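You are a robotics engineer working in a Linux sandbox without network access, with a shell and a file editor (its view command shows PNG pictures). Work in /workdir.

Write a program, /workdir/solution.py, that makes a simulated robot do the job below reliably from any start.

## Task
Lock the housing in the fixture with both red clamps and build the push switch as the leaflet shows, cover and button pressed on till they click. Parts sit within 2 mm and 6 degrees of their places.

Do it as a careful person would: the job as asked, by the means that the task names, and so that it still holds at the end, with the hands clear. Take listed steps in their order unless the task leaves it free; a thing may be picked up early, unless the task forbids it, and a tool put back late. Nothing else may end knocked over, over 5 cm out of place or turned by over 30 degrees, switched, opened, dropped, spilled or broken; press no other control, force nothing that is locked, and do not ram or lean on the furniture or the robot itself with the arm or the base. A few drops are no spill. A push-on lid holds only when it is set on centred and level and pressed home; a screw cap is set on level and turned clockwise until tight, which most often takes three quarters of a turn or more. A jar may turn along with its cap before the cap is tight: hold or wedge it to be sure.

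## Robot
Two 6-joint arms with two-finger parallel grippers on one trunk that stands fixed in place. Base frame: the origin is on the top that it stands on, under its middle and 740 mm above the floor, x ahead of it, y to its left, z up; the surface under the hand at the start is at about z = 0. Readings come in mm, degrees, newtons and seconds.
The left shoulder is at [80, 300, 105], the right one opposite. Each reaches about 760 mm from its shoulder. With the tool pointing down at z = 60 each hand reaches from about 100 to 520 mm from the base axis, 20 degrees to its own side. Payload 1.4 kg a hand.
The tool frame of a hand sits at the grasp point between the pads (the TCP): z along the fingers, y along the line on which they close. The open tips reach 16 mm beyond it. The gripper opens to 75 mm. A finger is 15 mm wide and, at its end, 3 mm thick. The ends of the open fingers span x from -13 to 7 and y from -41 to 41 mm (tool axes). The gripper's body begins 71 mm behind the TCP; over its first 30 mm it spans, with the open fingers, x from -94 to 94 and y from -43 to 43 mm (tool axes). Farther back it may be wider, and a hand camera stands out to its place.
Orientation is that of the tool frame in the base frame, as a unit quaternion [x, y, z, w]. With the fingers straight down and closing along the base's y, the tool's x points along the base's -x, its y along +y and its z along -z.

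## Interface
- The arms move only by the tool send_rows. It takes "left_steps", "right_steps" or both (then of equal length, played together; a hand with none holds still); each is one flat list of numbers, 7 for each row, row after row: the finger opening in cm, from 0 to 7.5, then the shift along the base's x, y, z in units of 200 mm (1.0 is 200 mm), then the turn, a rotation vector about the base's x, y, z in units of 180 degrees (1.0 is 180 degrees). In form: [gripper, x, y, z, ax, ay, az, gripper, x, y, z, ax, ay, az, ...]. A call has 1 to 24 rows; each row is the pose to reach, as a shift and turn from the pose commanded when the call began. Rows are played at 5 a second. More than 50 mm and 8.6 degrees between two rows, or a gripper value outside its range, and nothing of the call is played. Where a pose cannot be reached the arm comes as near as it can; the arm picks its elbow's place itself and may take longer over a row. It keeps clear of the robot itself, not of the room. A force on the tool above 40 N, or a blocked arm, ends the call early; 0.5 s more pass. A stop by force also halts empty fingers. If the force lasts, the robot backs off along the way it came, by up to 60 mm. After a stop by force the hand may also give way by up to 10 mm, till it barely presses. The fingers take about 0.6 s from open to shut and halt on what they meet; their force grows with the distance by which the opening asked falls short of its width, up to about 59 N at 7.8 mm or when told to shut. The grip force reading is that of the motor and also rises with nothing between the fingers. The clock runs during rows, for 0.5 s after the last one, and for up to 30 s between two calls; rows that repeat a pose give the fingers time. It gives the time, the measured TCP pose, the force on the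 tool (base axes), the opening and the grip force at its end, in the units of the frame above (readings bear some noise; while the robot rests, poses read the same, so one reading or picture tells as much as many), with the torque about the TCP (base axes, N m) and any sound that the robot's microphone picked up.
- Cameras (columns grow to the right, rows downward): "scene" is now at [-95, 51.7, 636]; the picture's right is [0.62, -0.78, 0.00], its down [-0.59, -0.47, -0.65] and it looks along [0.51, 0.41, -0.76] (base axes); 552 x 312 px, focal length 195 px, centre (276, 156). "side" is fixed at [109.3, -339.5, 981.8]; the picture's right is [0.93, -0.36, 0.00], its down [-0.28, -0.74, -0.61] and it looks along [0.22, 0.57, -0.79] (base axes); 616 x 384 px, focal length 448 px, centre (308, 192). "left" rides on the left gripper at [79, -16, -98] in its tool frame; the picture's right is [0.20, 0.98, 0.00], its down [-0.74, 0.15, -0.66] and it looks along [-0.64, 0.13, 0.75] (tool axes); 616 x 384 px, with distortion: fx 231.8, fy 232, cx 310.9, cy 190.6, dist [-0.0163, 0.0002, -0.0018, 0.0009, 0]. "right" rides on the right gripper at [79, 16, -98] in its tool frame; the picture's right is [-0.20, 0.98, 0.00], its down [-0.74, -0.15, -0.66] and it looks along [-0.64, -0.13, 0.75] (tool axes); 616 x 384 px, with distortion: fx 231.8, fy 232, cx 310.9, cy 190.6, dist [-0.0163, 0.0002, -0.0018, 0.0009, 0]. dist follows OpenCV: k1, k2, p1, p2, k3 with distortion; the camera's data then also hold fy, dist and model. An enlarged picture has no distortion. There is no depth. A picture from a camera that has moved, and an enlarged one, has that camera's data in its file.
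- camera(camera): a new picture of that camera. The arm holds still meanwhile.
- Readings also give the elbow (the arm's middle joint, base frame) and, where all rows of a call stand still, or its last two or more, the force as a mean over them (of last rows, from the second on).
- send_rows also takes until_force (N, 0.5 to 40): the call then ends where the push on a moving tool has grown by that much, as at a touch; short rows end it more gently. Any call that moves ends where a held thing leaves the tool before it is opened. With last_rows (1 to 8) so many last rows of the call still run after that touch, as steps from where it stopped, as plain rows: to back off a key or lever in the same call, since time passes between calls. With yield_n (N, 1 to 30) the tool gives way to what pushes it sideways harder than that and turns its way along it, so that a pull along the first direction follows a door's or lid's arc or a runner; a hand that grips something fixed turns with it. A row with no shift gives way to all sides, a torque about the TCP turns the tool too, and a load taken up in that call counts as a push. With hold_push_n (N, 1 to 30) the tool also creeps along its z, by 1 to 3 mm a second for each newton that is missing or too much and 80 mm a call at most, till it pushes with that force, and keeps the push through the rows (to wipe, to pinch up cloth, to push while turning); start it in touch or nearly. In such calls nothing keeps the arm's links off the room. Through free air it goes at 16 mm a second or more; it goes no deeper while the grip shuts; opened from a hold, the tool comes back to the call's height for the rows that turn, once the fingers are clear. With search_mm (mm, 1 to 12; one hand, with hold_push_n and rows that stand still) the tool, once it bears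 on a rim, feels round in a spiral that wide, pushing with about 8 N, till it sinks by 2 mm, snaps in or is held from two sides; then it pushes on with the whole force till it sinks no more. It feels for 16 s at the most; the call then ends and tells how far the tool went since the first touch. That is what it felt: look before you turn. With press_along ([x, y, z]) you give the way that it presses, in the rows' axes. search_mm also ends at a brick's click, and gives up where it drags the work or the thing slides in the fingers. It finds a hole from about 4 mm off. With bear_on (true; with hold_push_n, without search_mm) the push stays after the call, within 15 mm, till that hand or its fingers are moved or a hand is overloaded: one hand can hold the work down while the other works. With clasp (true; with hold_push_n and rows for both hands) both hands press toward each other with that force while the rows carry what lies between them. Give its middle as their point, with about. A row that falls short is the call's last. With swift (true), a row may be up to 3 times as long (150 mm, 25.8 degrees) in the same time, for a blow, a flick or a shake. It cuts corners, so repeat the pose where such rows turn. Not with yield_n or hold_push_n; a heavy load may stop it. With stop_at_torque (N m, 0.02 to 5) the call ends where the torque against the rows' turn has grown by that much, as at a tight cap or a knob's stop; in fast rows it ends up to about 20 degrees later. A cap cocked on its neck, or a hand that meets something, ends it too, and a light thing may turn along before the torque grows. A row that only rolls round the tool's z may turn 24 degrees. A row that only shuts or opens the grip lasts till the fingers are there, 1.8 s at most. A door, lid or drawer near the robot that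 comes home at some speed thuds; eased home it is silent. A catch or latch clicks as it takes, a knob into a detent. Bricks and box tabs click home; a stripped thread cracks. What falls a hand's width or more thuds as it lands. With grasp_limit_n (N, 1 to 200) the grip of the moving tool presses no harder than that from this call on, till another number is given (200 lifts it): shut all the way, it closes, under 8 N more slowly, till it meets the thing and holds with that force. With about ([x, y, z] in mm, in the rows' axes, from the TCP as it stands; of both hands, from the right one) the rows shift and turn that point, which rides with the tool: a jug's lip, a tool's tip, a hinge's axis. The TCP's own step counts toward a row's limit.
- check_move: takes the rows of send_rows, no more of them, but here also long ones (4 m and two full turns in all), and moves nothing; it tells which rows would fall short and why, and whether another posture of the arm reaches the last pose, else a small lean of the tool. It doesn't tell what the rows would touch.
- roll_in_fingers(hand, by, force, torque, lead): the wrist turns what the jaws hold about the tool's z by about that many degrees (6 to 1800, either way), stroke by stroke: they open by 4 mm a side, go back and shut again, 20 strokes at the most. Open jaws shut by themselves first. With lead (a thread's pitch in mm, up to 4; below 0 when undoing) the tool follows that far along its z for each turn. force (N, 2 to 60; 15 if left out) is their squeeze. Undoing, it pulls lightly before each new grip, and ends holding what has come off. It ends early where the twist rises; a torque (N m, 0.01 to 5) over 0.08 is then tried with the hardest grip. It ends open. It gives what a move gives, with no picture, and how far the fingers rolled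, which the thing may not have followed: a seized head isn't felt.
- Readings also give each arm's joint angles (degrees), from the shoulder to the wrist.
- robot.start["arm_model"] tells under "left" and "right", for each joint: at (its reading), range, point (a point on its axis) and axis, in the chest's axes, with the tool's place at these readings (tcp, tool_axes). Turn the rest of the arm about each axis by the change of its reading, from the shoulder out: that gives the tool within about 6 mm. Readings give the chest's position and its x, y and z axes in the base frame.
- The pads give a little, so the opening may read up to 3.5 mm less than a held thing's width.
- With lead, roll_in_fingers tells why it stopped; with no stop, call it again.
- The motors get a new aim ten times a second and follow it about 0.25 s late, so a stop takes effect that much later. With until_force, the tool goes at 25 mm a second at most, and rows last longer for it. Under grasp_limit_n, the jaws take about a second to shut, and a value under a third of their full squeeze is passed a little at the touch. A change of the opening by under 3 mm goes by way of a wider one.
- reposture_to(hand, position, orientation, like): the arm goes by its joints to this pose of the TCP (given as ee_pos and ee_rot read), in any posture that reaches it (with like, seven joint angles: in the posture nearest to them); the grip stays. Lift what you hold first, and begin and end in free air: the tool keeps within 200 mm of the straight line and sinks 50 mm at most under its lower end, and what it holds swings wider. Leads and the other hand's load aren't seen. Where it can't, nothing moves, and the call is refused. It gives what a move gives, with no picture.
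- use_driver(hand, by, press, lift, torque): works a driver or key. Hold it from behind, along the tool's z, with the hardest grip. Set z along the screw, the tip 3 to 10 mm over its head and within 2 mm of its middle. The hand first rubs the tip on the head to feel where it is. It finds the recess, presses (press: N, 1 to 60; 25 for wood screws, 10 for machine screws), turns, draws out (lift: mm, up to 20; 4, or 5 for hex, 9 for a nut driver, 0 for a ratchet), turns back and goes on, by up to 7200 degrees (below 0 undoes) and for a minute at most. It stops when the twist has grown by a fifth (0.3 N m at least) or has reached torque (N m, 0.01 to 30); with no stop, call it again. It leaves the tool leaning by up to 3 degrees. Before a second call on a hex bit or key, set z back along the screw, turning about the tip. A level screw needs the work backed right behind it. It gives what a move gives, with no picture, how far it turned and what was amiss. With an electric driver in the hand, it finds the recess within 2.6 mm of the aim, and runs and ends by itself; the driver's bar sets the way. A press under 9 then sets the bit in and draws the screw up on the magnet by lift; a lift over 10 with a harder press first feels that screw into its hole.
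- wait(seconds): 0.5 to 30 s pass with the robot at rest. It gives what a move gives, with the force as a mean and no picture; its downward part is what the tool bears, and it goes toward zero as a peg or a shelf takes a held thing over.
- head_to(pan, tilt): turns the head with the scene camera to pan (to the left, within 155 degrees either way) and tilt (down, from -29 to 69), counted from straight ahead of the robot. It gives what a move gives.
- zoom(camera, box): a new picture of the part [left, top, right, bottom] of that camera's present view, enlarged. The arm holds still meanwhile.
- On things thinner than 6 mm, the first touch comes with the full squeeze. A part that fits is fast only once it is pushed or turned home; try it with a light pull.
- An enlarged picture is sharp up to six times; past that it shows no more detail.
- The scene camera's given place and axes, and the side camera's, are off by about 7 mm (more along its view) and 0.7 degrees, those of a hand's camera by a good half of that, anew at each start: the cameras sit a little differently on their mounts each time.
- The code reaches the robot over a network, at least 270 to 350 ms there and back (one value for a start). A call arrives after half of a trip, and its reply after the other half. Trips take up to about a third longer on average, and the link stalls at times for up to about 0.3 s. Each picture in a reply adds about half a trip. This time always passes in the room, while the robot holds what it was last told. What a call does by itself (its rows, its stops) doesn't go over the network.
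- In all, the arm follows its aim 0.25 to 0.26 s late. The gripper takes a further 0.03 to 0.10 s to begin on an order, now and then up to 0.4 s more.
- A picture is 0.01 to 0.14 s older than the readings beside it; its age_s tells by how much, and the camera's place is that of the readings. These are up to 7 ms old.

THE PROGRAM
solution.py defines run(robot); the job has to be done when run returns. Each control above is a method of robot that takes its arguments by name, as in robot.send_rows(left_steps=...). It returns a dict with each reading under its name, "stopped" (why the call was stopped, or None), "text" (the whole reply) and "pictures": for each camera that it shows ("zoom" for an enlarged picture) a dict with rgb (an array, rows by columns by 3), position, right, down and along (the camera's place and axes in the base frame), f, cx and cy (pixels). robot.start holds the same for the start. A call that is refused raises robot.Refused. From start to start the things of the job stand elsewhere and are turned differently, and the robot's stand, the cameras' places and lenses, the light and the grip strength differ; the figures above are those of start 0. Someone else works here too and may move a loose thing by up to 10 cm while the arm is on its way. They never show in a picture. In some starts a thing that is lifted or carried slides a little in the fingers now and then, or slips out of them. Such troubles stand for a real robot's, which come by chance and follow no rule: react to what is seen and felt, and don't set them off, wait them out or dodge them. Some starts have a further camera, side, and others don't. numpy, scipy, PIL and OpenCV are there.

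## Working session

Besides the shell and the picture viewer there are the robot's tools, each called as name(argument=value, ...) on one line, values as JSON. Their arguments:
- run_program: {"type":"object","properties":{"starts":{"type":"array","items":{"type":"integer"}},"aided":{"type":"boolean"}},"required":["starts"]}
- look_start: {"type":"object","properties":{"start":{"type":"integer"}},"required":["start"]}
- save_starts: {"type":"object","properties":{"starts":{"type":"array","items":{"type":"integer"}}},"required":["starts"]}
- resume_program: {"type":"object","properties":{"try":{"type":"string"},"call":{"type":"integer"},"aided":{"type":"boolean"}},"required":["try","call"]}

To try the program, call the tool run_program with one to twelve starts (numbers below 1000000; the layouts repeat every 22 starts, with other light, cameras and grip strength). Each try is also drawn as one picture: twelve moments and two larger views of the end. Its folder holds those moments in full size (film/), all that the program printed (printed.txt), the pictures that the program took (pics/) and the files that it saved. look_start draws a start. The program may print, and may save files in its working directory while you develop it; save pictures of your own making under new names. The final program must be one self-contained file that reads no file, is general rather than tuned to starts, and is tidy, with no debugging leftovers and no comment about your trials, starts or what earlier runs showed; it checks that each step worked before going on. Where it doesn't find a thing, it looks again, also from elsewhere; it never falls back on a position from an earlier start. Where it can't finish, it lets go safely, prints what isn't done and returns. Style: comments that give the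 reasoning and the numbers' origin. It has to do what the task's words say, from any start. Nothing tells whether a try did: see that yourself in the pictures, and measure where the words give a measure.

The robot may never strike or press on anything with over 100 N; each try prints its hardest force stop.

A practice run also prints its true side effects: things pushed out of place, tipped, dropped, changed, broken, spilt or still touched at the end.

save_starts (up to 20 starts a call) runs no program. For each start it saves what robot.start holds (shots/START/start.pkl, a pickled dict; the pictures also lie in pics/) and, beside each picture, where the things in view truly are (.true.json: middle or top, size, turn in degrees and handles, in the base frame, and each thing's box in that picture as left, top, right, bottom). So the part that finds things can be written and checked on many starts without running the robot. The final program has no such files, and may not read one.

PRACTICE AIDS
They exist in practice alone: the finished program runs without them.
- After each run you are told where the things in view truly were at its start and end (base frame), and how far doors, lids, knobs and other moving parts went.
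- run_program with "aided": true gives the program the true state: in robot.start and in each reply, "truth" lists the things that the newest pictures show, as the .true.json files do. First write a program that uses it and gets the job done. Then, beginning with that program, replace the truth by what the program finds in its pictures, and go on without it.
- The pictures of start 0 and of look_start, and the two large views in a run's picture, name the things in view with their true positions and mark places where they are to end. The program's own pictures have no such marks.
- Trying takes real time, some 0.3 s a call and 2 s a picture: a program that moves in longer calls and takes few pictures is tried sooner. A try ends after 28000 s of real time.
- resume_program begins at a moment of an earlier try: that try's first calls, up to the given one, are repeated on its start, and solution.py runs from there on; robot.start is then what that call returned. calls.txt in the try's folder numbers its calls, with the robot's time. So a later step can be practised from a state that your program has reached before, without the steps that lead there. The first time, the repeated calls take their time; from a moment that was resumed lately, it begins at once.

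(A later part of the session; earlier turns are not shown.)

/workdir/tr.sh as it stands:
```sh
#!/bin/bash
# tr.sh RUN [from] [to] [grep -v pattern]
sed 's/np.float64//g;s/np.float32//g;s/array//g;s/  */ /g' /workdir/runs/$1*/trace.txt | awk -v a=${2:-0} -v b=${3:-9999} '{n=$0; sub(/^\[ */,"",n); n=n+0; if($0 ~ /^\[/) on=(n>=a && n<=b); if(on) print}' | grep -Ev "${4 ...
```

```bash
cd /workdir && cat parts/70_cell.py
```

```text
# ======================================================================================
# The work cell: what stands where, and how to move and look among it
# ======================================================================================

PARTS = {"housing": "housing", "contact unit": "contact unit", "orange terminal": "orange terminal",
         "green terminal": "green terminal", "first cord grip": "cord grip", "second cord grip": "cord grip",
         "lamp": "lamp", "cover": "cover", "button": "button"}
CLAMPS = {"left clamp": -1, "right clamp": 1}
FIT_FLOOR = spread(0.15, 0.15, 0.15, 0.15, 0.15, 0.15)      # the shapes are not more exact than this
LEAST_EDGES = 60                                            # pixels; a thing that shows less counts as hidden
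TRAVEL_ROOM, TALLEST_PART = 15.0, 40.0

# A seat lies in the frame of its base.  On the way down the part's foot passes the gates, where it
# first has to be in line with something.  The depth is how far down the fingers may take hold; at an
# opening of span both fingertips fit on its top, to press it.
Seat = namedtuple("Seat", "base x y z gates depth span snaps", defaults=[False])
SEATS = {
    "housing": Seat("fixture", 0, 0, NEST_FLOOR, (NEST_TOP,), 8.5, 34),
    "contact unit": Seat("housing", 0, -7, 7, (HOUSING_TOP,), 9, 15),
    "orange terminal": Seat("housing", -34, -7, 7, (HOUSING_TOP,), 9, 0),
    "green terminal": Seat("housing", 34, -7, 7, (HOUSING_TOP,), 9, 0),
    "first cord grip": Seat("housing", -34, 17, 7, (HOUSING_TOP,), 8, 0),
    "second cord grip": Seat("housing", 34, 17, 7, (HOUSING_TOP,), 8, 0),
    "lamp": Seat("housing", 0, 17, 7, (HOUSING_TOP,), 12, 0),
    "cover": Seat("housing", 0, 0, 17, (28, HOUSING_TOP), 13, 40, snaps=True),
    "button": Seat("housing", 0, -7, 39.5, (46,), 10, 0, snaps=True),
}


def kind_of(name):
    return KINDS["clamp" if name in CLAMPS else PARTS.get(name, name)]


def fit_floor(view, name, T):
    """The error of a fit that no number of edges removes.  Most of it lies along the line of sight:
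    distance shows only in a thing's size, and blur moves a whole outline by up to half a pixel."""
    sight = apply(inv(T), view.eye)
    error = np.r_[sight, 0, 0, 0] * (0.05 + 0.5 * norm(sight) / view.f) / kind_of(name).radius
    return FIT_FLOOR * (100 if name == "leaflet" else 1) + np.outer(error, error)


def gaps(points, radii, solids):
    """For each set of balls, its least distance (at most 30 mm) from the bodies."""
    room, low, high = np.full(len(points), 30.0), points.min(1) - 80, points.max(1) + 80
    for solid in solids:
        near = ((solid.corners.max(0) > low) & (solid.corners.min(0) < high)).all(1)
        if near.any():
            room[near] = np.minimum(room[near], (solid.distance(points[near]) - radii).min(1))
    return room


class Cell:
    def __init__(self, robot):
        self.robot, self.belief = robot, Belief()
        self.arms = {side: Arm(robot, side, self.belief) for side in SIDES}
        self.known, self.swatches = set(), {}
        self.random = np.random.default_rng(1)

    def pose(self, name):
        return self.belief.pose(name)

    def seat(self, name, turn=0.0, z=None):
        seat = SEATS[name]
        return self.pose(seat.base) @ upright(seat.x, seat.y, turn, seat.z if z is None else z)

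    # ---- What stands in the way ---------------------------------------------------------

    def solids(self, but=()):
        """All bodies that are known, except the named things and arms, as they hide things."""
        solids = list(STAND)
        for name in sorted(self.known - set(but)):
            T = self.pose(name)
            solids += [solid.moved(T) for solid in kind_of(name).shape.solids]
        for side, arm in self.arms.items():
            if side not in but:
                solids += arm_solids(side, arm.joints, arm.opening, arm.mount)
        return solids

    def obstacles(self, arm, but=None):
        """What an arm has to keep clear of.  The other arm will be parked by then; it gets 25 mm more
        room, since the errors of both add up."""
        other = self.arms[OTHER[arm.side]]
        parked = arm_solids(other.side, other.parked, FULL_OPENING, other.mount)
        return self.solids((*SIDES, arm.held, but)) + [solid.grown(25) for solid in parked]

    def wall(self):
        """The bench ends in a panel behind the leaflet.  Gives its normal and its distance."""
        if not {"fixture", "leaflet"} <= self.known:
            return np.array([1.0, 0, 0]), 1e4
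        normal = self.pose("fixture")[:3, 1]
        return normal, (apply(self.pose("leaflet"), KINDS["leaflet"].corners) @ normal).max()

    def clearance(self, arm, joints, opening, solids, load=None, floor=0.0, daring=0.0):
        """Least distance (mm, at most 30) of the arm from anything, for each set of joint angles.
        The load is given as points in the tool frame; the robot's guards count less by the daring."""
        balls = hand_balls(opening, arm.mount)
        if load is not None:
            balls = np.r_[balls, np.c_[load, np.zeros(len(load))]]
        frames = link_frames(arm.side, joints)
        points = np.concatenate([carried(frames[-1], balls), carried(frames[2], FOREARM_BALLS)], 1)
        radii, (normal, distance) = np.r_[balls[:, 3], FOREARM_BALLS[:, 3]], self.wall()
        room = (np.minimum(points[..., 2] - floor, distance - points @ normal) - radii).min(1)
        return np.min([room, gaps(points, radii, solids), arm.guard(joints, opening) + daring], 0)

    def load_points(self, name, T):
        """Points that stand for a thing at the pose T in the tool."""
        return apply(T, np.r_[kind_of(name).corners[::2], kind_of(name).sketch.samples[::4, :3]])

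    def route(self, arm, goal):
        """The shortest free way to these joint angles through a few sampled postures, or None."""
        arm.get_in_step()
        solids = self.obstacles(arm)
        load = self.load_points(arm.held, self.belief.value[arm.held]) if arm.held else None
        ends = np.array([arm.joints, goal])

        def room(joints):
            """Room from the known bodies, from a layer that holds any unknown part, and from the robot's guards."""
            opening = max(arm.opening, arm.grip)
            return np.c_[self.clearance(arm, joints, opening, solids, load, daring=100),
                         self.clearance(arm, joints, opening, [], load, TALLEST_PART, daring=100), arm.guard(joints, opening)]

        # The ends may lie close to things; more room is asked the farther the arm is from them.
        at_ends, weights = room(ends), np.array([7, 7, 6, 4, 4, 2.0])      # mm that the hand moves per degree

        def free(joints):
            away = np.linalg.norm((joints[:, None] - ends) * weights, axis=2)[..., None]
            asked = np.minimum(at_ends, 0.8 * at_ends) - 0.5 + 0.1 * away
            return (room(joints) >= np.minimum(TRAVEL_ROOM, asked.min(1))).all(1)

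        def between(a, b):
            return np.linspace(a, b, 2 + int(norm((b - a) * weights) / 12))

        tools = tool_frame(arm.side, ends)
        raised = joints_at(arm.side, np.concatenate([shift(z=z) @ tools for z in (40, 90, 150)] + [tools @ shift(z=-60)]))
        nodes = np.r_[ends, raised, [(end[0], *FOLDED[1:5], end[5]) for end in ends]]
        nodes = nodes[(np.arange(len(nodes)) < 2) | (arm.room(nodes) > 0)]
        checked = {}
        for extra in (0, 40, 160):
            shares = self.random.dirichlet(np.full(len(nodes), 2 / len(nodes)), extra)
            mix = shares @ nodes + self.random.normal(0, 18, (extra, 6))
            mix = mix[arm.room(mix) > 0]
            nodes = np.r_[nodes, mix[free(mix)]] if len(mix) else nodes
            cost = np.linalg.norm((nodes[:, None] - nodes) * weights, axis=2) + 30
            for edge in (edge for edge, passable in checked.items() if not passable):
                cost[edge] = cost[edge[::-1]] = 0
            for _ in range(150):
                before = csgraph.dijkstra(cost, indices=1, return_predecessors=True)[1]
                route = [0]
                while route[-1] not in (1, -9999):
                    route.append(before[route[-1]])
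                if route[-1] != 1:
                    break
                for edge in zip(route, route[1:]):
                    if edge not in checked:
                        checked[edge] = free(between(*nodes[list(edge)])).all()
                    if not checked[edge]:
                        cost[edge] = cost[edge[::-1]] = 0
                        break
                else:
                    return nodes[route[1:]]
        return None

    def take(self, arm, route):
        """Follow a route.  If something unknown is in the way, go back to where that leg began."""
        way = np.r_[[arm.joints], route]
        try:
            arm.follow(route)
        except Blocked:
            legs = np.linspace(way[:-1], way[1:], 30)
            arm.follow([way[np.linalg.norm(legs - arm.joints, axis=2).min(0).argmin()]], touching=True)
            raise

    def travel(self, arm, goal):
        route = self.route(arm, goal)
        if route is None:
            raise Setback(f"no free way for the {arm.side} arm")
        self.take(arm, route)
        arm.get_in_step()

    def park(self, arm):
        if not arm.is_parked():
            self.travel(arm, arm.parked + arm.offsets)

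    # ---- Looking ------------------------------------------------------------------------

    def occluders(self, view, but=()):
        """What can hide things in this view.  Of its own arm a hand camera sees only the fingers."""
        for arm in self.arms.values():
            if view.camera == arm.camera:
                hand = finger_solids(arm.opening) + [block((-98, 8), (-70, 70), (-90, -52))]
                return self.solids((*but, arm.side)) + [solid.moved(arm.T) for solid in hand]
        return self.solids(but)

    def search(self, view, but=()):
        return Search(view, self.occluders(view, but), self.swatches.setdefault(view.camera, []))

    def calibrate_camera(self, arm):
        """Find how the hand camera truly sits, from where it sees the fingertips."""
        arm.set_fingers(30)
        view = arm.picture(apply(arm.T, lattice((-30, 12), (-35, 35), (-15, 22))))
        doubt = self.belief.doubt(arm.camera, arm.tool)
        starts = [arm.T @ shift(x, y) for x in (-5, 0, 5) for y in (-5, 0, 5)]
        fit = max((fit_shape([view], finger_shape(arm.opening), arm.T, doubt, start=T, capture=2.5) for T in starts),
                  key=merit_of)
        if fit.support > 0.6:
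            self.belief.observe(arm.camera, arm.tool, fit.T, fit.information, fit.pull, FIT_FLOOR)
        return fit.support > 0.6

    def fit(self, view, name, expected=None):
        """Fit a thing near where it is expected, starting from several sides if that is in doubt."""
        kind, view.T = kind_of(name), self.pose(view.camera)
        expected = self.pose(name) if expected is None else expected
        doubt, others = self.belief.doubt(view.camera, name) + FIT_FLOOR, self.occluders(view, [name])
        scale = np.r_[1, 1, 1, [np.radians(kind.radius)] * 3]
        variances, axes = np.linalg.eigh(doubt * scale * scale[:, None])
        sigmas = np.sqrt(variances[::-1][:3])
        starts = [expected] + [expected @ from_twist(k * sigma * axis / scale)
                               for sigma, axis in zip(sigmas, axes.T[::-1]) if sigma > 0.7 for k in (-1.5, 1.5)]
        if sigmas[0] > 2.5:
            search, turn = self.search(view, [name]), min(20, np.sqrt(doubt[5, 5])) * (kind.period > 0)
            trials = [search.slide(kind, expected @ upright(0, 0, k * turn), min(3.5 * sigmas[0], 60)) for k in (-2, -1, 0, 1, 2)]
            starts = [expected] + [T for _, T in sorted(trials, key=lambda trial: -trial[0])[:3]]
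        capture = np.clip(sigmas[0], 1.0, kind.grain)
        best = max((fit_shape([view], kind.shape, expected, doubt, others, start, capture) for start in starts), key=merit_of)
        # Like edges lie side by side, and a poor fit may have caught on the wrong ones.
        # So it is started afresh from round about.
        for k, error in enumerate(self.random.multivariate_normal(np.zeros(6), doubt, 24, method="eigh")):
            if best.merit < 0.55 and best.length > LEAST_EDGES and sigmas[0] > 0.7:
                start = best.T @ from_twist(error) if k % 2 else expected @ from_twist(1.5 * error)
                best = max(best, fit_shape([view], kind.shape, expected, doubt, others, start, kind.grain), key=merit_of)
        return best

    def measure(self, view, name):
        """Fit a thing and, if it is there, take that in."""
        fit = self.fit(view, name)
        there = fit.merit > (0.45 if name == "fixture" else 0.35) and fit.length > LEAST_EDGES
        if there:
            self.belief.observe(view.camera, name, fit.T, fit.information, fit.pull, fit_floor(view, name, fit.T))
        return there

    def picture(self, arm, *names):
        """A view that takes in the named things, with room for the doubt about them."""
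        points = []
        for name in names:
            margin = 4 + 3 * np.sqrt(np.linalg.eigvalsh(self.belief.doubt(arm.camera, name)[:3, :3])[-1])
            corners = apply(self.pose(name), kind_of(name).corners)
            points += [corners + margin * offset for offset in np.r_[np.eye(3), -np.eye(3)]]
        return arm.picture(np.concatenate(points))

    def look(self, arm, *names):
        """Take a picture and measure the things.  Gives whether each was where it was expected."""
        view = self.picture(arm, *names)
        return [self.measure(view, name) for name in names]

    def viewpoints(self, arm, target, distance, but=()):
        """Postures from which the hand camera sees a point, the best first.  It is then 22 degrees off
        the tool's axis, which is in the picture and clear of the fingers."""
        offset = target[:2] - shoulder(arm.side)[:2]
        heading, ray = np.degrees(np.arctan2(offset[1], offset[0])), rot_y(-22)[:, 2]
        poses, costs = [], []
        for roll, pitch, farther in product(range(-90, 91, 30), range(-80, 41, 15), (1, 1.25, 1.6, 2.1)):
            R = rot_z(heading) @ rot_y(pitch) @ rot_z(roll) @ DOWN
            poses.append(pose(R, target - R @ (arm.mount[:3, 3] + ray * distance * farther)))
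            costs.append(3 * farther + np.square((np.degrees(np.arccos(-(R @ ray)[2])) - 22) / 20))
        poses = np.array(poses)
        joints = arm.solve(poses)
        normal, panel = self.wall()         # unknown things hang on it
        costs = np.array(costs) + np.linalg.norm(joints - arm.joints, axis=1) / 100 + 5 * (poses[:, :3, 3] @ normal > panel - 150)
        solids, blockers = self.obstacles(arm), self.solids((*SIDES, arm.held, *but))
        load = self.load_points(arm.held, self.belief.value[arm.held]) if arm.held else None
        usable = np.flatnonzero(arm.room(joints) > 2)
        usable = usable[self.clearance(arm, joints[usable], arm.opening, solids, load, 20) > TRAVEL_ROOM + 2]
        patch = target + lattice((-12, 12), (-12, 12), [0])
        for k in usable:
            costs[k] += 8 * hidden(patch, apply(poses[k], arm.mount[:3, 3]), blockers).mean()
        return joints[usable[np.argsort(costs[usable])]]
```

```bash
cd /workdir && cat parts/75_finding.py
```

```text
# ======================================================================================
# Finding things.  The head camera gives hints; a hand camera checks each from close by, and looks
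# behind whatever hides the bench from the head.
# ======================================================================================

Hint = namedtuple("Hint", "quality place")
FAIR = 1.25         # a fit's quality goes up to 2; it is mostly over this if true and under 1.1 if not
OVERLOOKED = 0.15   # the chance that a part in plain view is missed


class Finder(Cell):
    def __init__(self, robot):
        super().__init__(robot)
        self.order = list(SIDES)        # the arm nearer to the fixture comes first
        self.calibrated, self.pan = set(), 0
        self.patience = 60              # how many more searching looks the job may take
        self.hints = {kind: [] for kind in PARTS.values()}
        self.visited = {kind: [] for kind in PARTS.values()}
        self.bench = np.zeros(GRID.shape[:2], bool)     # where bare bench was seen
        self.unseen = np.ones(GRID.shape[:2])           # how likely a missing part is to lie there
        self.lost, self.tumbled = {}, set()             # the last poses of lost parts; those found far turned from that

    def in_range(self, points):
        """Loose things lie round the fixture, in front of the panel and not much beyond an arm's length."""
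        normal, distance = self.wall()
        from_shoulder = np.hypot(points[..., 0] - 60, np.abs(points[..., 1]) - 300)
        near = "fixture" not in self.known or np.linalg.norm(points - self.pose("fixture")[:3, 3], axis=-1) < 620
        return near & (points[..., 0] > -120) & (from_shoulder < 820) & (points @ normal < distance)

    def freedom(self, view, name, level=True):
        """How a thing may differ from a guess T, as seen by this camera: level on the bench, or anyhow on the fixture."""
        def covariance(T):
            if level:
                self.belief.put(name, T, level_spread(T, 100, 0.3, 0.1 if tilt_of(T) < 1 else 1.5, 30))
            else:
                self.belief.put(name, inv(self.pose("fixture")) @ T, level_spread(T, 30, 8, 12, 20), "fixture")
            return self.belief.doubt(view.camera, name)
        return covariance

    def adopt(self, view, name, fit, level=True):
        self.freedom(view, name, level)(fit.guess)
        self.belief.observe(view.camera, name, fit.T, fit.information, fit.pull, fit_floor(view, name, fit.T))
        view.T = self.pose(view.camera)
        self.known.add(name)

    # ---- From the head ------------------------------------------------------------------

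    def overview(self):
        """The head camera's view, put together from nine enlarged pictures.  Each has its own
        exposure, so it is matched to the plain picture."""
        self.robot.head_to(pan=self.pan, tilt=62)
        plain = self.robot.camera(camera="scene")["pictures"]["scene"]["rgb"]
        height, width = np.array(plain.shape[:2]) // 3
        tiles = []
        for top, left in product(height * np.arange(3), width * np.arange(3)):
            frame = [int(v) for v in (left, top, left + width, top + height)]
            tile = self.robot.zoom(camera="scene", box=frame)["pictures"]["zoom"]
            small = cv2.resize(tile["rgb"], (width, height), interpolation=cv2.INTER_AREA)
            gain = np.median((plain[top:top + height, left:left + width] + 1.0) / (small + 1.0), (0, 1))
            tiles.append({**tile, "rgb": np.clip(tile["rgb"] * gain, 0, 255).astype(np.uint8)})
        view = View({**tiles[0], "rgb": np.vstack([np.hstack([tile["rgb"] for tile in tiles[k:k + 3]]) for k in (0, 3, 6)])})
        view.camera, self.belief.read["head"] = "scene camera", view.given
        return view

    def calibrate_head(self, view):
        """Find how the head camera truly sits, from where it sees the arms' base plates."""
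        self.belief.put(view.camera, np.eye(4), spread(6, 6, 9, 0.5, 0.5, 0.5), "head")
        doubt, others = self.belief.doubt(view.camera, None), STAND[:-2] + self.solids()[len(STAND):]
        starts = [shift(x, y) for x, y in product((-10, 0, 10), repeat=2)]
        fit = max((fit_shape([view], plates_shape(), np.eye(4), doubt, others, T, 5) for T in starts), key=merit_of)
        say("plates", round(fit.support, 2), fmt(fit.T))
        if fit.support > 0.5:
            self.belief.observe(view.camera, None, fit.T, fit.information, fit.pull, spread(1, 1, 1, 0.2, 0.2, 0.1))
        view.T = self.pose(view.camera)

    def find_furniture(self, search, name):
        """The fixture is found by its teal sensor, the leaflet by its white sheet, which faces the robot
        from behind the fixture.  Both have many like edges side by side, so the fit is started afresh
        from all round the first result."""
        def allowed(points):
            if name == "fixture":
                return self.in_range(points) & (np.hypot(*points[:, :2].T) < 800)
            across, behind, _ = apply(inv(self.pose("fixture")), points).T
            return (np.abs(across) < 550) & (np.abs(behind - 300) < 200)

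        view, kind, fits = search.view, KINDS[name], []
        for place in search.patches(kind, kind.coloured[:, 2].mean(), (350, 0), 750, allowed)[:3]:
            facing = np.degrees(np.arctan2(place[1], place[0])) - 90
            reach, turns = (130, (facing - 70, facing + 70)) if name == "leaflet" else (8, None)
            fits.append(search.locate(kind, place, reach, [np.eye(4)], self.freedom(view, name), turns))
        fit = max(filter(None, fits), key=lambda fit: fit.quality, default=None)
        if fit and fit.quality > 1.0:
            guess, step = fit.guess, 0.6 * kind.grain
            doubt, steps = self.freedom(view, name)(guess), list(product((-step, 0, step), repeat=3))
            for _ in range(2):
                starts = [fit.T @ upright(x, y, np.degrees(turn / kind.radius)) for x, y, turn in steps]
                fit = max((fit_shape([view], kind.sketch, guess, doubt, search.others, T, step / 2) for T in starts),
                          key=merit_of)
            say("plates", name, fit.support)
            fit.guess = guess
            self.adopt(view, name, fit)
            search.others = self.occluders(view)

    def spots(self, search, kind, height, middle, reach, count):
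        """Where the best patches of its colour put a part.  If its sides are in shade, they lie on its top."""
        view, patches = search.view, search.patches(kind, height, middle, reach, self.in_range)[:count]
        tops = [view.on_plane(view.project(patch), kind.size[2]) for patch in patches]
        return patches + [top for top, patch in zip(tops, patches) if norm((top - patch)[:2]) > max(0.45 * kind.radius, 7)]

    def note_hints(self, search, middle, reach, within):
        """Note where the missing parts may lie, and what was seen of the bench within so many mm."""
        view = search.view
        for name in {PARTS[name]: name for name in PARTS if name not in self.known}.values():
            kind, hints = kind_of(name), self.hints[PARTS[name]]
            for place in self.spots(search, kind, kind.coloured[:, 2].mean(), middle, reach, 5):
                fit = search.locate(kind, place, 0.45 * kind.radius, [np.eye(4)], self.freedom(view, name))
                if fit and fit.quality > 0.85:
                    hints.append(Hint(fit.quality, apply(fit.T, kind.coloured.mean(0))))
            hints.sort(key=lambda hint: -hint.quality)
            hints[:] = [hint for k, hint in enumerate(hints)
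                        if all(norm(hint.place - better.place) > 15 for better in hints[:k])][:4]
            say('hints', name, [(round(q, 2), np.round(p[:2])) for q, p in hints])
        cells = GRID.reshape(-1, 3) + (0, 0, 8)
        seen = (search.in_sight(cells) & (np.linalg.norm(cells - view.eye, axis=1) < within)).reshape(self.unseen.shape)
        self.bench |= seen & (sample_image(search.bench, view.project(GRID)) > 0.5) & self.in_range(GRID)
        self.unseen[ndimage.binary_erosion(seen)] *= OVERLOOKED

    def look_round(self):
        """Look from the head once more.  What it has missed it may miss again, so this rules out no place for good."""
        for arm in self.arms.values():
            self.park(arm)
        view, least = self.overview(), np.minimum(self.unseen, OVERLOOKED)
        view.T = self.pose(view.camera)
        self.note_hints(self.search(view), self.pose("fixture")[:3, 3], 560, 1300)
        self.unseen = np.maximum(self.unseen, least)

    def find_work(self):
        """Turn the head until it has seen the fixture and the leaflet, and note hints of the parts."""
        for self.pan in (0, 35, -35, 70, -70):
            view = self.overview()
            self.calibrate_head(view)
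            search = self.search(view)
            for name in ("fixture", "leaflet"):
                if name not in self.known and (name == "fixture" or "fixture" in self.known):
                    self.find_furniture(search, name)
            if "leaflet" in self.known:
                break
        else:
            raise Setback("the fixture or the leaflet is not to be seen")
        middle = self.pose("fixture")[:3, 3]
        self.order.sort(key=lambda side: norm(middle - shoulder(side)))
        self.unseen = 1 / (1 + (np.linalg.norm(GRID - middle, axis=2) / 550) ** 6)
        self.note_hints(search, middle, 560, 1300)

    def survey(self):
        """Fold the arms and find the work.  Then swing them outward, as far as the back panel allows,
        and look at what they hid."""
        for arm in self.arms.values():
            arm.set_fingers(4)      # the work is as yet unseen, and nearly shut fingers sweep less room
            self.park(arm)
        self.find_work()
        for arm in self.arms.values():
            postures = FOLDED + np.outer(np.arange(0, 56, 5) * SIDES[arm.side], np.eye(6)[0])
            normal, distance = self.wall()
            # 90 mm are left for what hangs on the panel, such as the row of sockets.
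            clear = (carried(tool_frame(arm.side, postures), hand_balls(FULL_OPENING, arm.mount)) @ normal).max(1) < distance - 90
            arm.parked = postures[max(clear.cumprod().sum() - 1, 0)]
            self.park(arm)
        if any(sum(hint.quality > FAIR for hint in self.hints[kind]) < list(PARTS.values()).count(kind) for kind in self.hints):
            self.look_round()
        for name, end in CLAMPS.items():
            self.belief.put(name, clamp_pose(end, 0), spread(0.3, 0.3, 0.3, 0.1, 0.1, 3), "fixture")
            self.known.add(name)

    # ---- From a hand --------------------------------------------------------------------

    def call_on(self, arm):
        """Give an arm the floor.  The first time, it learns its errors from views of the fixture."""
        self.park(self.arms[OTHER[arm.side]])
        if arm.side in self.calibrated:
            return
        arm.get_in_step()
        self.calibrate_camera(arm)
        used = []
        for x, distance in ((0, 280), (-70, 190), (70, 190), (0, 190)):
            target = apply(self.pose("fixture"), (x, 0, NEST_TOP))
            postures = self.viewpoints(arm, target, distance, self.known - {"leaflet"})[:12]
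            if self.travel_to_any(arm, sorted(postures, key=lambda q: -min([norm(q - other) for other in used] + [50]))):
                used.append(arm.joints)
                self.look(arm, "fixture", *CLAMPS, *["leaflet"] * (distance > 200))
        self.calibrated.add(arm.side)

    def travel_to_any(self, arm, postures):
        for posture in postures[:3]:
            route = self.route(arm, posture)
            if route is not None:
                self.take(arm, route)
                return True
        return False

    def sees_well(self, arm, place, distance):
        camera = self.pose(arm.camera)
        ray = apply(inv(camera), place)
        sight = unit(camera[:3, 3] - place)[2]
        hand = [solid.moved(arm.T) for solid in finger_solids(arm.opening)]
        return (norm(ray) < 1.5 * distance and (np.abs(ray[:2]) < (0.9 * ray[2], 0.55 * ray[2])).all() and 0.7 < sight < 0.98
                and not hidden(place + lattice((-25, 25), (-25, 25), [30]), camera[:3, 3], self.solids([arm.side]) + hand).any())

    def go_and_see(self, place, distance, afresh=False):
        """Bring a hand camera to see a place.  Gives its arm, or None."""
        for side in self.order:
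            arm = self.arms[side]
            if not afresh and side in self.calibrated and self.sees_well(arm, place, distance):
                return arm
            if len(self.viewpoints(arm, place, distance)):
                self.call_on(arm)
                postures = self.viewpoints(arm, place, distance)
                if self.travel_to_any(arm, [q for q in postures if not afresh or norm(q - arm.joints) > 25]):
                    return arm
        return None

    def inspect(self, arm, name, place):
        """Look closely at a place.  Gives whether the part lies there, upright or else in another rest."""
        kind = kind_of(name)
        reach = 35 + kind.radius
        view = arm.picture(place + lattice((-reach, reach), (-reach, reach), (-10, 15)))
        search, fits = self.search(view), []
        upright_rest, *other_rests = kind.rests()
        for rests, handicap in (([upright_rest], 0), (other_rests, 0.1)):
            height = np.mean([apply(rest, kind.coloured)[:, 2] for rest in rests])
            patches = [(patch, 0.45 * kind.radius) for patch in self.spots(search, kind, height, place, reach, 2)]
            if all(norm((patch - place)[:2]) > 20 for patch, _ in patches):     # glare may have washed its colour out
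                patches.append((place, 20))
            for patch, leeway in patches:
                fit = search.locate(kind, patch, leeway, rests, self.freedom(view, name))
                say("inspect", name, np.round(patch), len(rests), fit and (round(fit.support, 2), round(fit.quality, 2), fmt(fit.T)))
                if fit and fit.support > 0.45 and search.in_sight(apply(fit.T, kind.corners)).mean() > 0.5:
                    fits.append((fit.quality - handicap, fit))
            quality, fit = max(fits, key=lambda entry: entry[0], default=(0, None))
            if quality > 1.55:
                break
        if quality > 1.15:
            self.adopt(view, name, fit)
        return quality > 1.15

    def check_hint(self, name):
        """Follow the best hint of a part, from another side if it has been there before."""
        kind = PARTS[name]
        quality, place = hint = self.hints[kind][0]
        visits = sum(norm(place - other) < 25 for other in self.visited[kind])
        self.visited[kind].append(place)
        likely = visits < 2 and all(solid.distance(place) > 2 for solid in self.solids(SIDES))
        arm = likely and self.go_and_see(place, 190, afresh=visits > 0)
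        del self.hints[kind][0]
        if arm and self.inspect(arm, name, place):
            if norm((self.pose(name)[:3, 3] - place)[:2]) > 25:     # it may have been its twin beside it
                self.hints[kind].insert(0, hint)
        elif arm and quality > FAIR:
            self.suspect(place)         # someone has moved it
            self.note_hints(self.search(arm.picture()), place, 160, 520)

    def landing(self, start, way, above):
        """The point of a downward ray that is so many mm higher than where it meets the bench or a known body."""
        points = start - np.outer(np.arange(start[2]), way) / way[2]
        clear = np.min([solid.distance(points) for solid in self.solids(SIDES)], 0) > 0
        return points[max(clear.cumprod().sum() - int(above), 0)]

    def fits_on_top(self, view, name, target, reach):
        """Fits of a lost part in its seat, on its rim, and tilted anyhow on whatever lies round a target.
        The long, flat parts neither turn far nor roll over in a short fall."""
        kind, seat, yaw = kind_of(name), SEATS[name], yaw_of(self.lost[name])
        search = Rummage(view, self.occluders(view), self.swatches.setdefault(view.camera, []), kind)
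        freedom, solids = self.freedom(view, name, level=False), self.solids(SIDES)
        fits = [search.refine(kind, self.seat(name, 0, z), freedom) for z in np.linspace(seat.z, seat.gates[0], 4)]
        fits = [fit for fit in fits if (inv(self.seat(name)) @ fit.T)[2, 3] > -4]
        steepest, turns = (54, (yaw - 45, yaw + 45)) if kind.radius > 40 else (180, None)
        patches = search.patches(kind, target[2], target, reach, self.in_range)[:3]
        for place in [target] + [self.landing(view.eye, patch - view.eye, 11) for patch in patches]:
            fit = search.locate(kind, place, 0.45 * kind.radius, shift(z=place[2]) @ kind.leanings(steepest), freedom, turns)
            # What is made up of the fixture's own edges would lie inside it.
            if fit and all(solid.distance(apply(fit.T, (0, 0, kind.size[2] / 2))) > 0 for solid in solids):
                fits.append(fit)
        return fits

    def rummage(self, name, scatter):
        """Look for a part round where it was lost, allowing that it lies on the fixture or leans on it.
        Among so many edges, a find has to be borne out from a second place."""
        kind, last = kind_of(name), self.lost[name]
        target = self.landing(np.r_[last[:2, 3] + self.random.normal(0, scatter, 2), 140], (0, 0, -1), 11)
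        arm, reach = self.go_and_see(target, 190, afresh=True), 60 + kind.radius
        if arm is None:
            return
        view = arm.picture(target + lattice((-reach, reach), (-reach, reach), [0]))
        self.measure(view, "fixture")
        view.T = self.pose(view.camera)
        fit = max(self.fits_on_top(view, name, target, reach), key=lambda fit: fit.quality, default=None)
        if fit is None or fit.quality < 1.1:
            return
        place = apply(fit.T, kind.coloured.mean(0))
        if apply(fit.T, kind.corners)[:, 2].min() > 6 or not self.inspect(arm, name, place):
            self.adopt(view, name, fit, level=False)
            arm = self.go_and_see(place + (0, 0, 15), 160, afresh=True)
            if arm and not self.look(arm, SEATS[name].base, name)[1]:
                self.known.discard(name)
            elif max(tilt_of(inv(last) @ fit.T), (kind.period == 360) * abs(yaw_of(inv(last) @ fit.T))) > 45:
                self.tumbled.add(name)

    def explore(self):
        """Look at the stretch of bench where a missing part is likeliest to lie."""
        cells = GRID.reshape(-1, 3) + (0, 0, 1)
        covered = np.min([solid.distance(cells) for solid in self.solids(SIDES)], 0).reshape(self.unseen.shape) < 0
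        near_bench = ndimage.binary_dilation(self.bench, iterations=8)
        weight = ndimage.gaussian_filter(self.unseen * (near_bench & self.in_range(GRID) & ~covered), 2.5) * ~covered
        target = GRID[np.unravel_index(weight.argmax(), weight.shape)]
        say("explore", target, weight.max())
        self.unseen[np.linalg.norm(GRID - target, axis=2) < 50] *= 0.4
        arm = self.go_and_see(target, 260, afresh=True)
        if arm:
            self.note_hints(self.search(arm.picture()), target, 260, 520)

    def find(self, name):
        """Search until a part is found.  The surest hint of any missing part is followed first, so that
        one part is not taken for another.  Without hints the hands explore, and once the head looks again;
        for a part that was lost, every third look is at what it may have fallen on."""
        searches = 0
        while name not in self.known:
            hinted = [other for other in PARTS if other not in self.known and self.hints[PARTS[other]]]
            if hinted:
                self.check_hint(max(hinted, key=lambda other: self.hints[PARTS[other]][0].quality))
            elif searches < 15 and self.patience > 0:
                searches, self.patience = searches + 1, self.patience - 1
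                if name in self.lost and searches % 3 == 1:
                    self.rummage(name, min(10 * (searches - 1), 50))
                else:
                    (self.look_round if searches == 3 else self.explore)()
            else:
                self.visited[PARTS[name]].clear()
                raise Setback(f"the {name} is not to be found")

    def lose(self, name):
        """The part is not where it was believed to be, but is most likely near."""
        place, kind = self.pose(name)[:3, 3] * (1, 1, 0), PARTS[name]
        self.known.discard(name)
        self.tumbled.discard(name)
        self.lost[name] = self.pose(name)
        self.hints[kind], self.visited[kind] = [Hint(FAIR + 0.1, place + (0, 0, 12))], []
        self.unseen[:] = 0.02
        self.suspect(place)

    def suspect(self, place):
        """A part that was moved or dropped lies within about 100 mm."""
        self.unseen += np.exp(-0.5 * np.square(np.linalg.norm(GRID - place, axis=2) / 100))
```

```bash
cd /workdir && cat h9.py; cat harness.py; W=220 ./tr.sh 055_start148 360 392 | head -90
```

```text
from lib import *
import harness,time
class Dummy: n=0
harness.W[0]=Dummy();harness.TRACE.append(sys.stdout)
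np.set_printoptions(linewidth=200,suppress=True)
for cp in ('051_start0/cp_442','051_start3/cp_361','051_start3/cp_345','051_start0/cp_075','051_start0/cp_187'):
    job=pickle.load(open(f'runs/{cp}.pkl','rb'));arm=job.arms['left'];arm.in_step=True
    name=arm.held;job.stages.clear();print(cp,name)
    if not name: continue
    t=time.time();st=job.list_stages(name);print('time',time.time()-t,[(round(tilt_of(s.rest)),np.round(np.percentile(s.cost,[0,10,50]),1)) for s in st])
    grasp = Grasp(inv(job.belief.value[name]), arm.width)
    c,touch,rest=job.staging(arm,name,grasp);print(c,fmt(touch),fmt(rest))
    for _ in range(3):
        arm.held=None;job.belief.put(name,rest,level_spread(rest,1,.3,.1,1))
        c,a,g,o=job.choose_grasp(name)
        f=job.fitting_costs(a,name,[g])[0][0]
        if np.isfinite(f): print('fit',f);break
        c,touch,rest=job.staging(a,name,g);print(c,fmt(touch),fmt(rest))
# dev only: tracing wrappers round the final-style parts
from lib import *
import lib,os,traceback
class Wrap:
    def __init__(s,robot):
        s._r=robot;s.start=robot.start;s.Refused=robot.Refused;s.n=0;s.last=robot.start;s.truth={};s.clock=0;s.note(robot.start)
    def note(s,r):
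        s.clock=r.get('clock',s.clock)
        if r.get('truth'): s.truth=r['truth']
    def __getattr__(s,n):
        if n.startswith('_'): raise AttributeError(n)
        def call(**kw):
            r=getattr(s._r,n)(**kw);s.n+=1;s.note(r)
            if 'clock' in r:
                s.last=r
                odd=[l for l in r['text'].splitlines() if not l.startswith(('clock','left_','right_','chest','head pan','left joints allow','right joints allow'))]
                odd=[l for l in odd if not l.startswith("stops so far")]
                if odd or r["stopped"]: say('  TEXT',n,r['stopped'],' | '.join(odd)[:300])
            return r
        return call
    def __getstate__(s): return {k:v for k,v in s.__dict__.items() if k not in('_r','Refused','last')}
    def __setstate__(s,d): s.__dict__.update(d)
W=[None];T0=time.time();TRACE=[]
def say(*a):
    if not TRACE: TRACE.append(open('trace.txt','w'))
    print(f'[{W[0].n:3d}]',*a,file=TRACE[0],flush=True)
def wrap_robot(robot):
    TRACE.clear();W[0]=Wrap(robot);return W[0]
def fmt(T): return '(%.1f %.1f %.1f | %.1f %.1f %.1f)'%tuple(to_twist(T))
_fit=Cell.fit
def fit(self,view,name,expected=None):
    t=time.time();E=self.pose(name) if expected is None else expected;d=self.belief.doubt(view.camera,name)
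    f=_fit(self,view,name,expected)
    say(f'   fit {name} sup {f.support:.2f} mer {f.merit:.2f} L{f.length:.0f} f{view.f:.0f} off',fmt(inv(E)@f.T),'sig %.1f %.1f'%(np.sqrt(np.trace(d[:3,:3])),np.sqrt(np.trace(d[3:,3:]))),f'{time.time()-t:.1f}s')
    os.makedirs('fits',exist_ok=True);o=self.occluders(view,[name])
    if max(view.size)<1000:
        view.im=draw(view,kind_of(name).shape,f.T,o,im=getattr(view,'im',None));cv2.imwrite(f'fits/{W[0].n:03d}.jpg',view.im,[1,85])
    pickle.dump(dict(rgb=cv2.imencode('.png',view.rgb)[1],f=view.f,centre=view.centre,T=view.T,E=E,fit=f.T,doubt=d,others=[x for x in o if norm(x.middle-E[:3,3])<250],name=name),open(f'fits/{W[0].n:03d}_{name.split()[0]}.pkl','wb')) if os.path.exists('/workdir/KEEP') else None
    return f
Cell.fit=fit
_settle=Arm.settle
def settle(self,T,*a,**k):
    n=W[0].n;e0=fmt(inv(self.T)@T);r=_settle(self,T,*a,**k);say(f'   settle {e0} -> {fmt(inv(self.T)@T)} in {W[0].n-n}');return r
Arm.settle=settle
_travel=Cell.travel
def travel(self,arm,goal):
    t=time.time();r=_travel(self,arm,goal);say(f'   travel {arm.side} {np.round(goal)} err {np.round(arm.joints-goal,1)} {time.time()-t:.1f}s');return r
def checkpoint(obj,label):
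    pickle.dump(obj,open(f'cp_{label}.pkl','wb'));say('CHECKPOINT',label,'call',W[0].n)
def restore(robot,path):
    obj=pickle.load(open(path,'rb'));w=obj.robot;w._r=robot;w.Refused=robot.Refused;w.last=robot.start;W[0]=w;TRACE.clear();return obj
lib.say=say;lib.fmt=fmt
KEY={'contact unit':'contact','orange terminal':'orange','green terminal':'green','first cord grip':'cord','second cord grip':'cord'}
def seed(cell,S):
    B=cell.belief;rng=np.random.default_rng(0)
    for name in ['fixture','leaflet',*PARTS]:
        T=truepose(S,KEY.get(name,name))[name.startswith('second')]
        T=shift(*rng.normal(0,3,2))@T;B.put(name,T,level_spread(T,5,.3,.1,2));cell.known.add(name)
    for name,end in CLAMPS.items(): B.put(name,clamp_pose(end,0),spread(.3,.3,.3,.1,.1,2),'fixture');cell.known.add(name)
def fetch(cell,arm,name):
    B=cell.belief
    V=cell.viewpoints(arm,cell.pose(name)[:3,3],190,but=(name,));cell.travel(arm,V[0]);say(name,cell.look(arm,name),fmt(cell.pose(name)))
    G=grasps(kind_of(name),np.eye(4),SEATS[name].depth,(-30,-20,-10,0,10,20,30))
    p,op=cell.pick_costs(arm,name,cell.pose(name),G);f,turn=cell.fitting_costs(arm,name,G);k=np.argmin(p+f)
    say('grasp',k,fmt(G[k].T),op[k],turn[k],(p+f)[k])
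    if not np.isfinite((p+f)[k]): return None
    cell.pick(arm,name,G[k],op[k]);say('held',arm.opening,fmt(inv(B.value[name])))
    return turn[k]

_advance=Job.advance
def advance(self,name):
    pickle.dump(self,open(f'cp_{W[0].n:03d}.pkl','wb'));say('ADVANCE',name,'clock',W[0].clock)
    return _advance(self,name)
Job.advance=advance
_find=Finder.find
def find(self,name):
    say('FIND',name);r=_find(self,name);say('FOUND',name,fmt(self.pose(name)));return r
Finder.find=find
_route=Cell.route
def route(self,arm,goal):
    t=time.time();r=_route(self,arm,goal);say(f'   route {arm.side} {np.round(goal)} {None if r is None else len(r)} {time.time()-t:.1f}s');return r
Cell.route=route
def devrun(robot,path=None):
    job=restore(robot,path) if path else Job(wrap_robot(robot))
    try:
        job.build();job.finish()
    except Exception: say(traceback.format_exc());print(traceback.format_exc()[-600:])
    say('END clock',W[0].clock,'rss',rss())
def seeded(robot):
    S=int(os.getcwd().split('start')[-1].split('_')[0])%22;J=Job(wrap_robot(robot))
    for name in ['fixture','leaflet',*PARTS]:
        P=truepose(S,KEY.get(name,name))
        if len(P)>name.startswith('second'): T=P[name.startswith('second')];J.belief.put(name,T,level_spread(T,3,.3,.1,2));J.known.add(name)
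    for name,end in CLAMPS.items(): J.belief.put(name,clamp_pose(end,0),spread(.3,.3,.3,.1,.1,2),'fixture');J.known.add(name)
    J.order.sort(key=lambda side: norm(J.pose('fixture')[:3,3]-shoulder(side)))
    J.bench=J.in_range(GRID)&(GRID[...,0]>120)&(np.linalg.norm(GRID-J.pose('fixture')[:3,3],axis=2)<330)
    return J,S

import resource
def rss(): return resource.getrusage(resource.RUSAGE_SELF).ru_maxrss//1024
_survey=Finder.survey
def survey(self):
    r=_survey(self);say('RSS',rss());return r
Finder.survey=survey
_fot=Finder.fits_on_top
def fits_on_top(self,view,name,target,reach):
    if W[0].n: pickle.dump((self,view.rgb,{k:v for k,v in view.__dict__.items() if k not in('rgb','smooth','im')},name,target,reach),open(f'rum_{W[0].n:03d}.pkl','wb'))
    t=time.time();F=_fot(self,view,name,target,reach)
    for f in F: say('  top',name,f'sup {f.support:.2f} q {f.quality:.2f} L{f.length:.0f}',fmt(inv(self.seat(name))@f.T))
    say(f'  top time {time.time()-t:.1f} rss',rss())
    if F:
        f=max(F,key=lambda f:f.quality);os.makedirs('fits',exist_ok=True);cv2.imwrite(f'fits/rum_{W[0].n:03d}.jpg',draw(view,kind_of(name).shape,f.T,self.occluders(view)),[1,85])
    return F
Finder.fits_on_top=fits_on_top
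_insert=Handler.insert
def droprun(robot,offsets,path=None):
    """practice: let go of each part once on its way to the seat"""
    def insert(self,arm,turn):
        name=arm.held;done=self.__dict__.setdefault('dropped_once',{});k=done.get(name,0)
        if k<len(offsets.get(name,[])):
            done[name]=k+1;x,y,z=offsets[name][k]
            self.travel(arm,arm.solve(self.seat(name,0,SEATS[name].gates[0]+z)@upright(x,y,turn)@inv(self.belief.value[name])))
            say('DROP',name,x,y,z);arm.set_fingers(arm.width+8);raise Setback('dropped for practice')
        return _insert(self,arm,turn)
    Handler.insert=insert
    def find(self,name):
        try: return _find2(self,name)
        except Setback as e:
            if 'not to be found' in str(e): say('GIVE UP');raise SystemExit
            raise
    _find2=Finder.find;Finder.find=find
    with suppress(SystemExit): devrun(robot,path)
def watch_letgo():
    def let_go(self,arm,wider,base,T,doubt):
        def note(w):
            if base is None:
                name=arm.held;v=self.picture(arm,name);os.makedirs('fits',exist_ok=True);cv2.imwrite(f'fits/w{W[0].n:03d}_{w}.jpg',v.rgb[:,:,::-1])
                say('  watch',w,fmt(arm.T),'part',fmt(self.pose(name)),np.round(W[0].last[arm.side+'_wrist_force'],1))
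        note('touch');arm.relax();note('relax');arm.set_fingers(arm.width+wider);note('open')
        self.belief.put(arm.held,T,doubt,base);arm.held=None
    Handler.let_go=let_go
[361] entry (0.2 -0.7 4.8 | -1.3 -0.1 0.0)
[362] down (0.2 0.3 6.5 | -0.4 -0.0 0.0) 11.4 []
[363] seen (0.2 -0.4 6.8 | -0.8 -0.1 0.1)
[367] seat second cord grip (-0.0 0.1 0.7 | -0.1 0.2 179.9)
[367] ADVANCE lamp clock 730.0
[367] choice lamp 25.9 ('left', '(2.9 4.9 33.8 | 76.4 -132.3 20.5)', '(-0.4 4.0 0.7 | 20.8 0.0 12.0)', (32.0))
[367] stroke lamp 0.044337403313317036 ('left', '(466.4 258.9 43.4 | 82.6 159.9 -0.0)', ([-10., 40., -21., -19., -0., -44.]), ([-45. , 77.94, 0. ]), ([ 5.7 , -4.27, 28. ]))
[373] raked (3.7 -3.6 27.3 | 3.2 3.0 0.1) -0.3 (466.3 258.0 43.4 | -84.5 -158.9 -0.0) (466.3 258.0 43.4 | -84.5 -158.9 -0.0)
[374] ADVANCE lamp clock 760.5
[379] ADVANCE lamp clock 765.5
[379] choice lamp 56.8 ('left', '(0.0 11.9 16.0 | 90.0 -0.0 0.0)', '(0.0 0.0 0.0 | 0.0 0.0 -24.0)', (66.0))
[379] stroke lamp inf False
[381] SETBACK the lamp is not where it was 
[382] ADVANCE lamp clock 787.3
[384] ADVANCE lamp clock 793.0
[384] choice lamp 64.1 ('left', '(-2.0 12.7 16.0 | 89.8 7.9 7.9)', '(0.5 2.7 0.3 | 13.9 -1.3 -9.7)', (48.0))
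[384] stroke lamp inf False
[385] TEXT send_rows stopped in row 23 (left hand): the force on the tool passed its limit at 40 N (the readings are from after the stop); the commanded pose is now the measured one stopped in row 23 (left hand): the for
[386] SETBACK the left arm reports: stopped in row 23 (left hand): the force on the tool passed its limit at 40 N (the readings are from after the stop); the commanded pose is now the measured one 
[386] ADVANCE lamp clock 811.0
[386] choice lamp 68.2 ('left', '(-2.0 12.7 16.0 | 89.8 7.9 7.9)', '(0.5 2.7 0.3 | 13.9 -1.3 -9.7)', (48.0))
[386] stroke lamp inf False
[389] SETBACK the lamp is not where it was 
[390] ADVANCE lamp clock 829.0
```

```bash
cd /workdir && ls runs/055_start148 | head -80 | tr '\n' ' '; ls runs/055_start148/film; grep -n "lamp" runs/055_start148/trace.txt | head -40 | cut -c1-220; grep -l "" runs/*/trace.txt | while read f; do s=$(echo $f | sed 's/.*start//; s/\/.*//; s/_.*//'); if [ $((s % 22)) -eq 16 ]; then echo $f; grep -E "choice lamp|stroke lamp|FOUND lamp" $f | head -4 | cut -c1-200; fi; done
```

```text
calls.txt cp_079.pkl cp_088.pkl cp_091.pkl cp_099.pkl cp_112.pkl cp_124.pkl cp_135.pkl cp_147.pkl cp_176.pkl cp_184.pkl cp_191.pkl cp_205.pkl cp_217.pkl cp_224.pkl cp_226.pkl cp_234.pkl cp_241.pkl cp_243.pkl cp_254.pkl cp_262.pkl cp_270.pkl cp_287.pkl cp_300.pkl cp_307.pkl cp_314.pkl cp_332.pkl cp_340.pkl cp_347.pkl cp_354.pkl cp_367.pkl cp_374.pkl cp_379.pkl cp_382.pkl cp_384.pkl cp_386.pkl cp_390.pkl cp_395.pkl cp_398.pkl cp_401.pkl cp_405.pkl cp_411.pkl cp_414.pkl cp_416.pkl cp_419.pkl cp_422.pkl cp_425.pkl cp_427.pkl cp_431.pkl cp_433.pkl cp_437.pkl cp_440.pkl cp_444.pkl cp_447.pkl film film.png fits pics printed.txt solution.py trace.txt 00_0s.png
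01_48s.png
02_77s.png
03_120s.png
04_171s.png
05_251s.png
06_317s.png
07_453s.png
08_638s.png
09_836s.png
10_939s.png
11_1096s.png
11:[ 17] hints lamp []
21:[ 30] hints lamp []
28:[ 34]    fit left clamp sup 0.62 mer 0.62 L119 f232 off (-0.1 0.1 -0.2 | -0.0 0.1 0.8) sig 1.5 3.0 0.2s
29:[ 34]    fit right clamp sup 0.70 mer 0.69 L296 f232 off (0.0 -0.4 -0.1 | 0.2 0.1 0.6) sig 1.5 3.0 0.1s
33:[ 36]    fit left clamp sup 0.64 mer 0.64 L368 f250 off (-0.0 -0.1 -0.6 | 0.1 0.1 -0.3) sig 0.9 2.2 0.1s
34:[ 36]    fit right clamp sup 0.00 mer 0.00 L0 f250 off (0.0 0.0 0.0 | 0.0 0.0 0.0) sig 1.0 0.8 0.0s
37:[ 38]    fit left clamp sup 0.57 mer 0.57 L517 f314 off (-0.1 0.0 -0.3 | 0.1 0.0 -0.0) sig 0.9 0.7 0.1s
38:[ 38]    fit right clamp sup 0.62 mer 0.61 L541 f314 off (0.0 0.2 -0.5 | -0.0 0.1 -0.2) sig 0.8 0.7 0.0s
41:[ 40]    fit left clamp sup 0.63 mer 0.62 L487 f293 off (-0.2 -0.0 -0.5 | 0.2 0.1 -0.3) sig 0.8 0.5 0.1s
42:[ 40]    fit right clamp sup 0.52 mer 0.52 L433 f293 off (-0.1 0.2 -0.7 | -0.0 -0.1 0.0) sig 0.8 0.4 0.0s
75:[ 57] FIND lamp
78:[ 59] hints lamp []
81:[ 61] hints lamp []
83:[ 73] hints lamp []
86:[ 75] hints lamp []
89:[ 77] hints lamp [(np.float64(1.47), array([461., 266.]))]
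91:[ 79] inspect lamp [460. 267.  24.] 1 (np.float64(0.62), np.float64(1.47), '(461.1 265.2 -0.9 | -0.0 0.1 -5.2)')
92:[ 79] inspect lamp [460. 261.   7.] 2 (np.float64(0.58), np.float64(1.46), '(461.2 265.2 28.9 | 174.5 34.8 -1.0)')
93:[ 79] inspect lamp [460. 270.  32.] 2 (np.float64(0.58), np.float64(1.47), '(461.2 265.4 29.1 | 115.6 136.0 -3.1)')
94:[ 79] FOUND lamp (461.2 265.4 -0.0 | 0.0 0.0 -5.1)
141:[112] ADVANCE left clamp clock 207.0
143:[114]    fit left clamp sup 0.62 mer 0.62 L1498 f827 off (-0.1 -0.2 -1.9 | -0.0 -0.0 0.1) sig 3.8 1.0 0.2s
145:[117]    fit left clamp sup 0.58 mer 0.58 L1582 f802 off (0.1 0.0 -1.0 | -0.1 -0.1 0.0) sig 2.1 0.5 0.2s
151:[124]    fit left clamp sup 0.62 mer 0.62 L715 f387 off (-0.2 0.1 -0.3 | -0.1 0.1 -0.1) sig 0.7 4.0 0.1s
152:[124] clamp left clamp 89.90655961137321
153:[124] ADVANCE right clamp clock 231.5
155:[126]    fit right clamp sup 0.60 mer 0.59 L1539 f866 off (0.8 1.5 -0.1 | 1.0 -0.5 -0.4) sig 3.6 0.9 0.2s
157:[128]    fit right clamp sup 0.59 mer 0.58 L1638 f820 off (-0.0 1.2 0.8 | 0.6 -0.2 -0.0) sig 2.1 0.5 0.2s
163:[135]    fit right clamp sup 0.65 mer 0.65 L858 f478 off (-0.3 0.0 -0.4 | 0.2 0.1 -0.0) sig 0.7 4.0 0.1s
164:[135] clamp right clamp 90.03666183310904
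440:[367] ADVANCE lamp clock 730.0
441:[367] choice lamp 25.9 ('left', '(2.9 4.9 33.8 | 76.4 -132.3 20.5)', '(-0.4 4.0 0.7 | 20.8 0.0 12.0)', np.float64(32.0))
442:[367] stroke lamp 0.044337403313317036 ('left', '(466.4 258.9 43.4 | 82.6 159.9 -0.0)', array([-10.,  40., -21., -19.,  -0., -44.]), array([-45.  ,  77.94,   0.  ]), array([ 5.7 , -4.27, 28.  ]))
444:[369]    fit lamp sup 0.64 mer 0.63 L1255 f1386 off (0.2 -2.6 -1.4 | 0.3 0.2 -1.0) sig 4.1 4.5 0.2s
445:[371]    fit lamp sup 0.63 mer 0.58 L1360 f1386 off (0.4 2.3 -1.4 | 0.0 0.0 -0.3) sig 1.9 1.3 0.1s
447:[374] ADVANCE lamp clock 760.5
448:[374] FIND lamp
450:[376] inspect lamp [416. 341.  12.] 1 None
451:[376] inspect lamp [416. 341.  12.] 2 None
452:[377] hints lamp [(np.float64(1.0), array([438., 279.]))]
runs/035_start16/trace.txt
[ 68] FOUND lamp (460.8 266.1 -0.0 | -0.0 0.0 -1.0)
[378] choice lamp 3.4 ('left', '(0.0 0.0 35.4 | 46.6 -173.9 -0.0)', '(0.0 0.0 0.0 | 0.0 0.0 0.0)', np.float64(32.0))
[383] FOUND lamp (460.0 264.1 -0.0 | -0.0 -0.0 -4.6)
[383] choice lamp 7.5 ('left', '(0.0 0.0 35.4 | 46.6 -173.9 -0.0)', '(0.0 0.0 0.0 | 0.0 0.0 0.0)', np.float64(32.0))
runs/050_start104/trace.txt
[ 81] FOUND lamp (459.8 270.4 -0.0 | 0.0 -0.0 -1.0)
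runs/055_start148/trace.txt
[ 79] FOUND lamp (461.2 265.4 -0.0 | 0.0 0.0 -5.1)
[367] choice lamp 25.9 ('left', '(2.9 4.9 33.8 | 76.4 -132.3 20.5)', '(-0.4 4.0 0.7 | 20.8 0.0 12.0)', np.float64(32.0))
[367] stroke lamp 0.044337403313317036 ('left', '(466.4 258.9 43.4 | 82.6 159.9 -0.0)', array([-10.,  40., -21., -19.,  -0., -44.]), array([-45.  ,  77.94,   0.  ]), array([ 5.7 , -4.27, 28.  ]))
[379] FOUND lamp (457.2 247.7 6.0 | 24.9 -113.8 -113.5)
```

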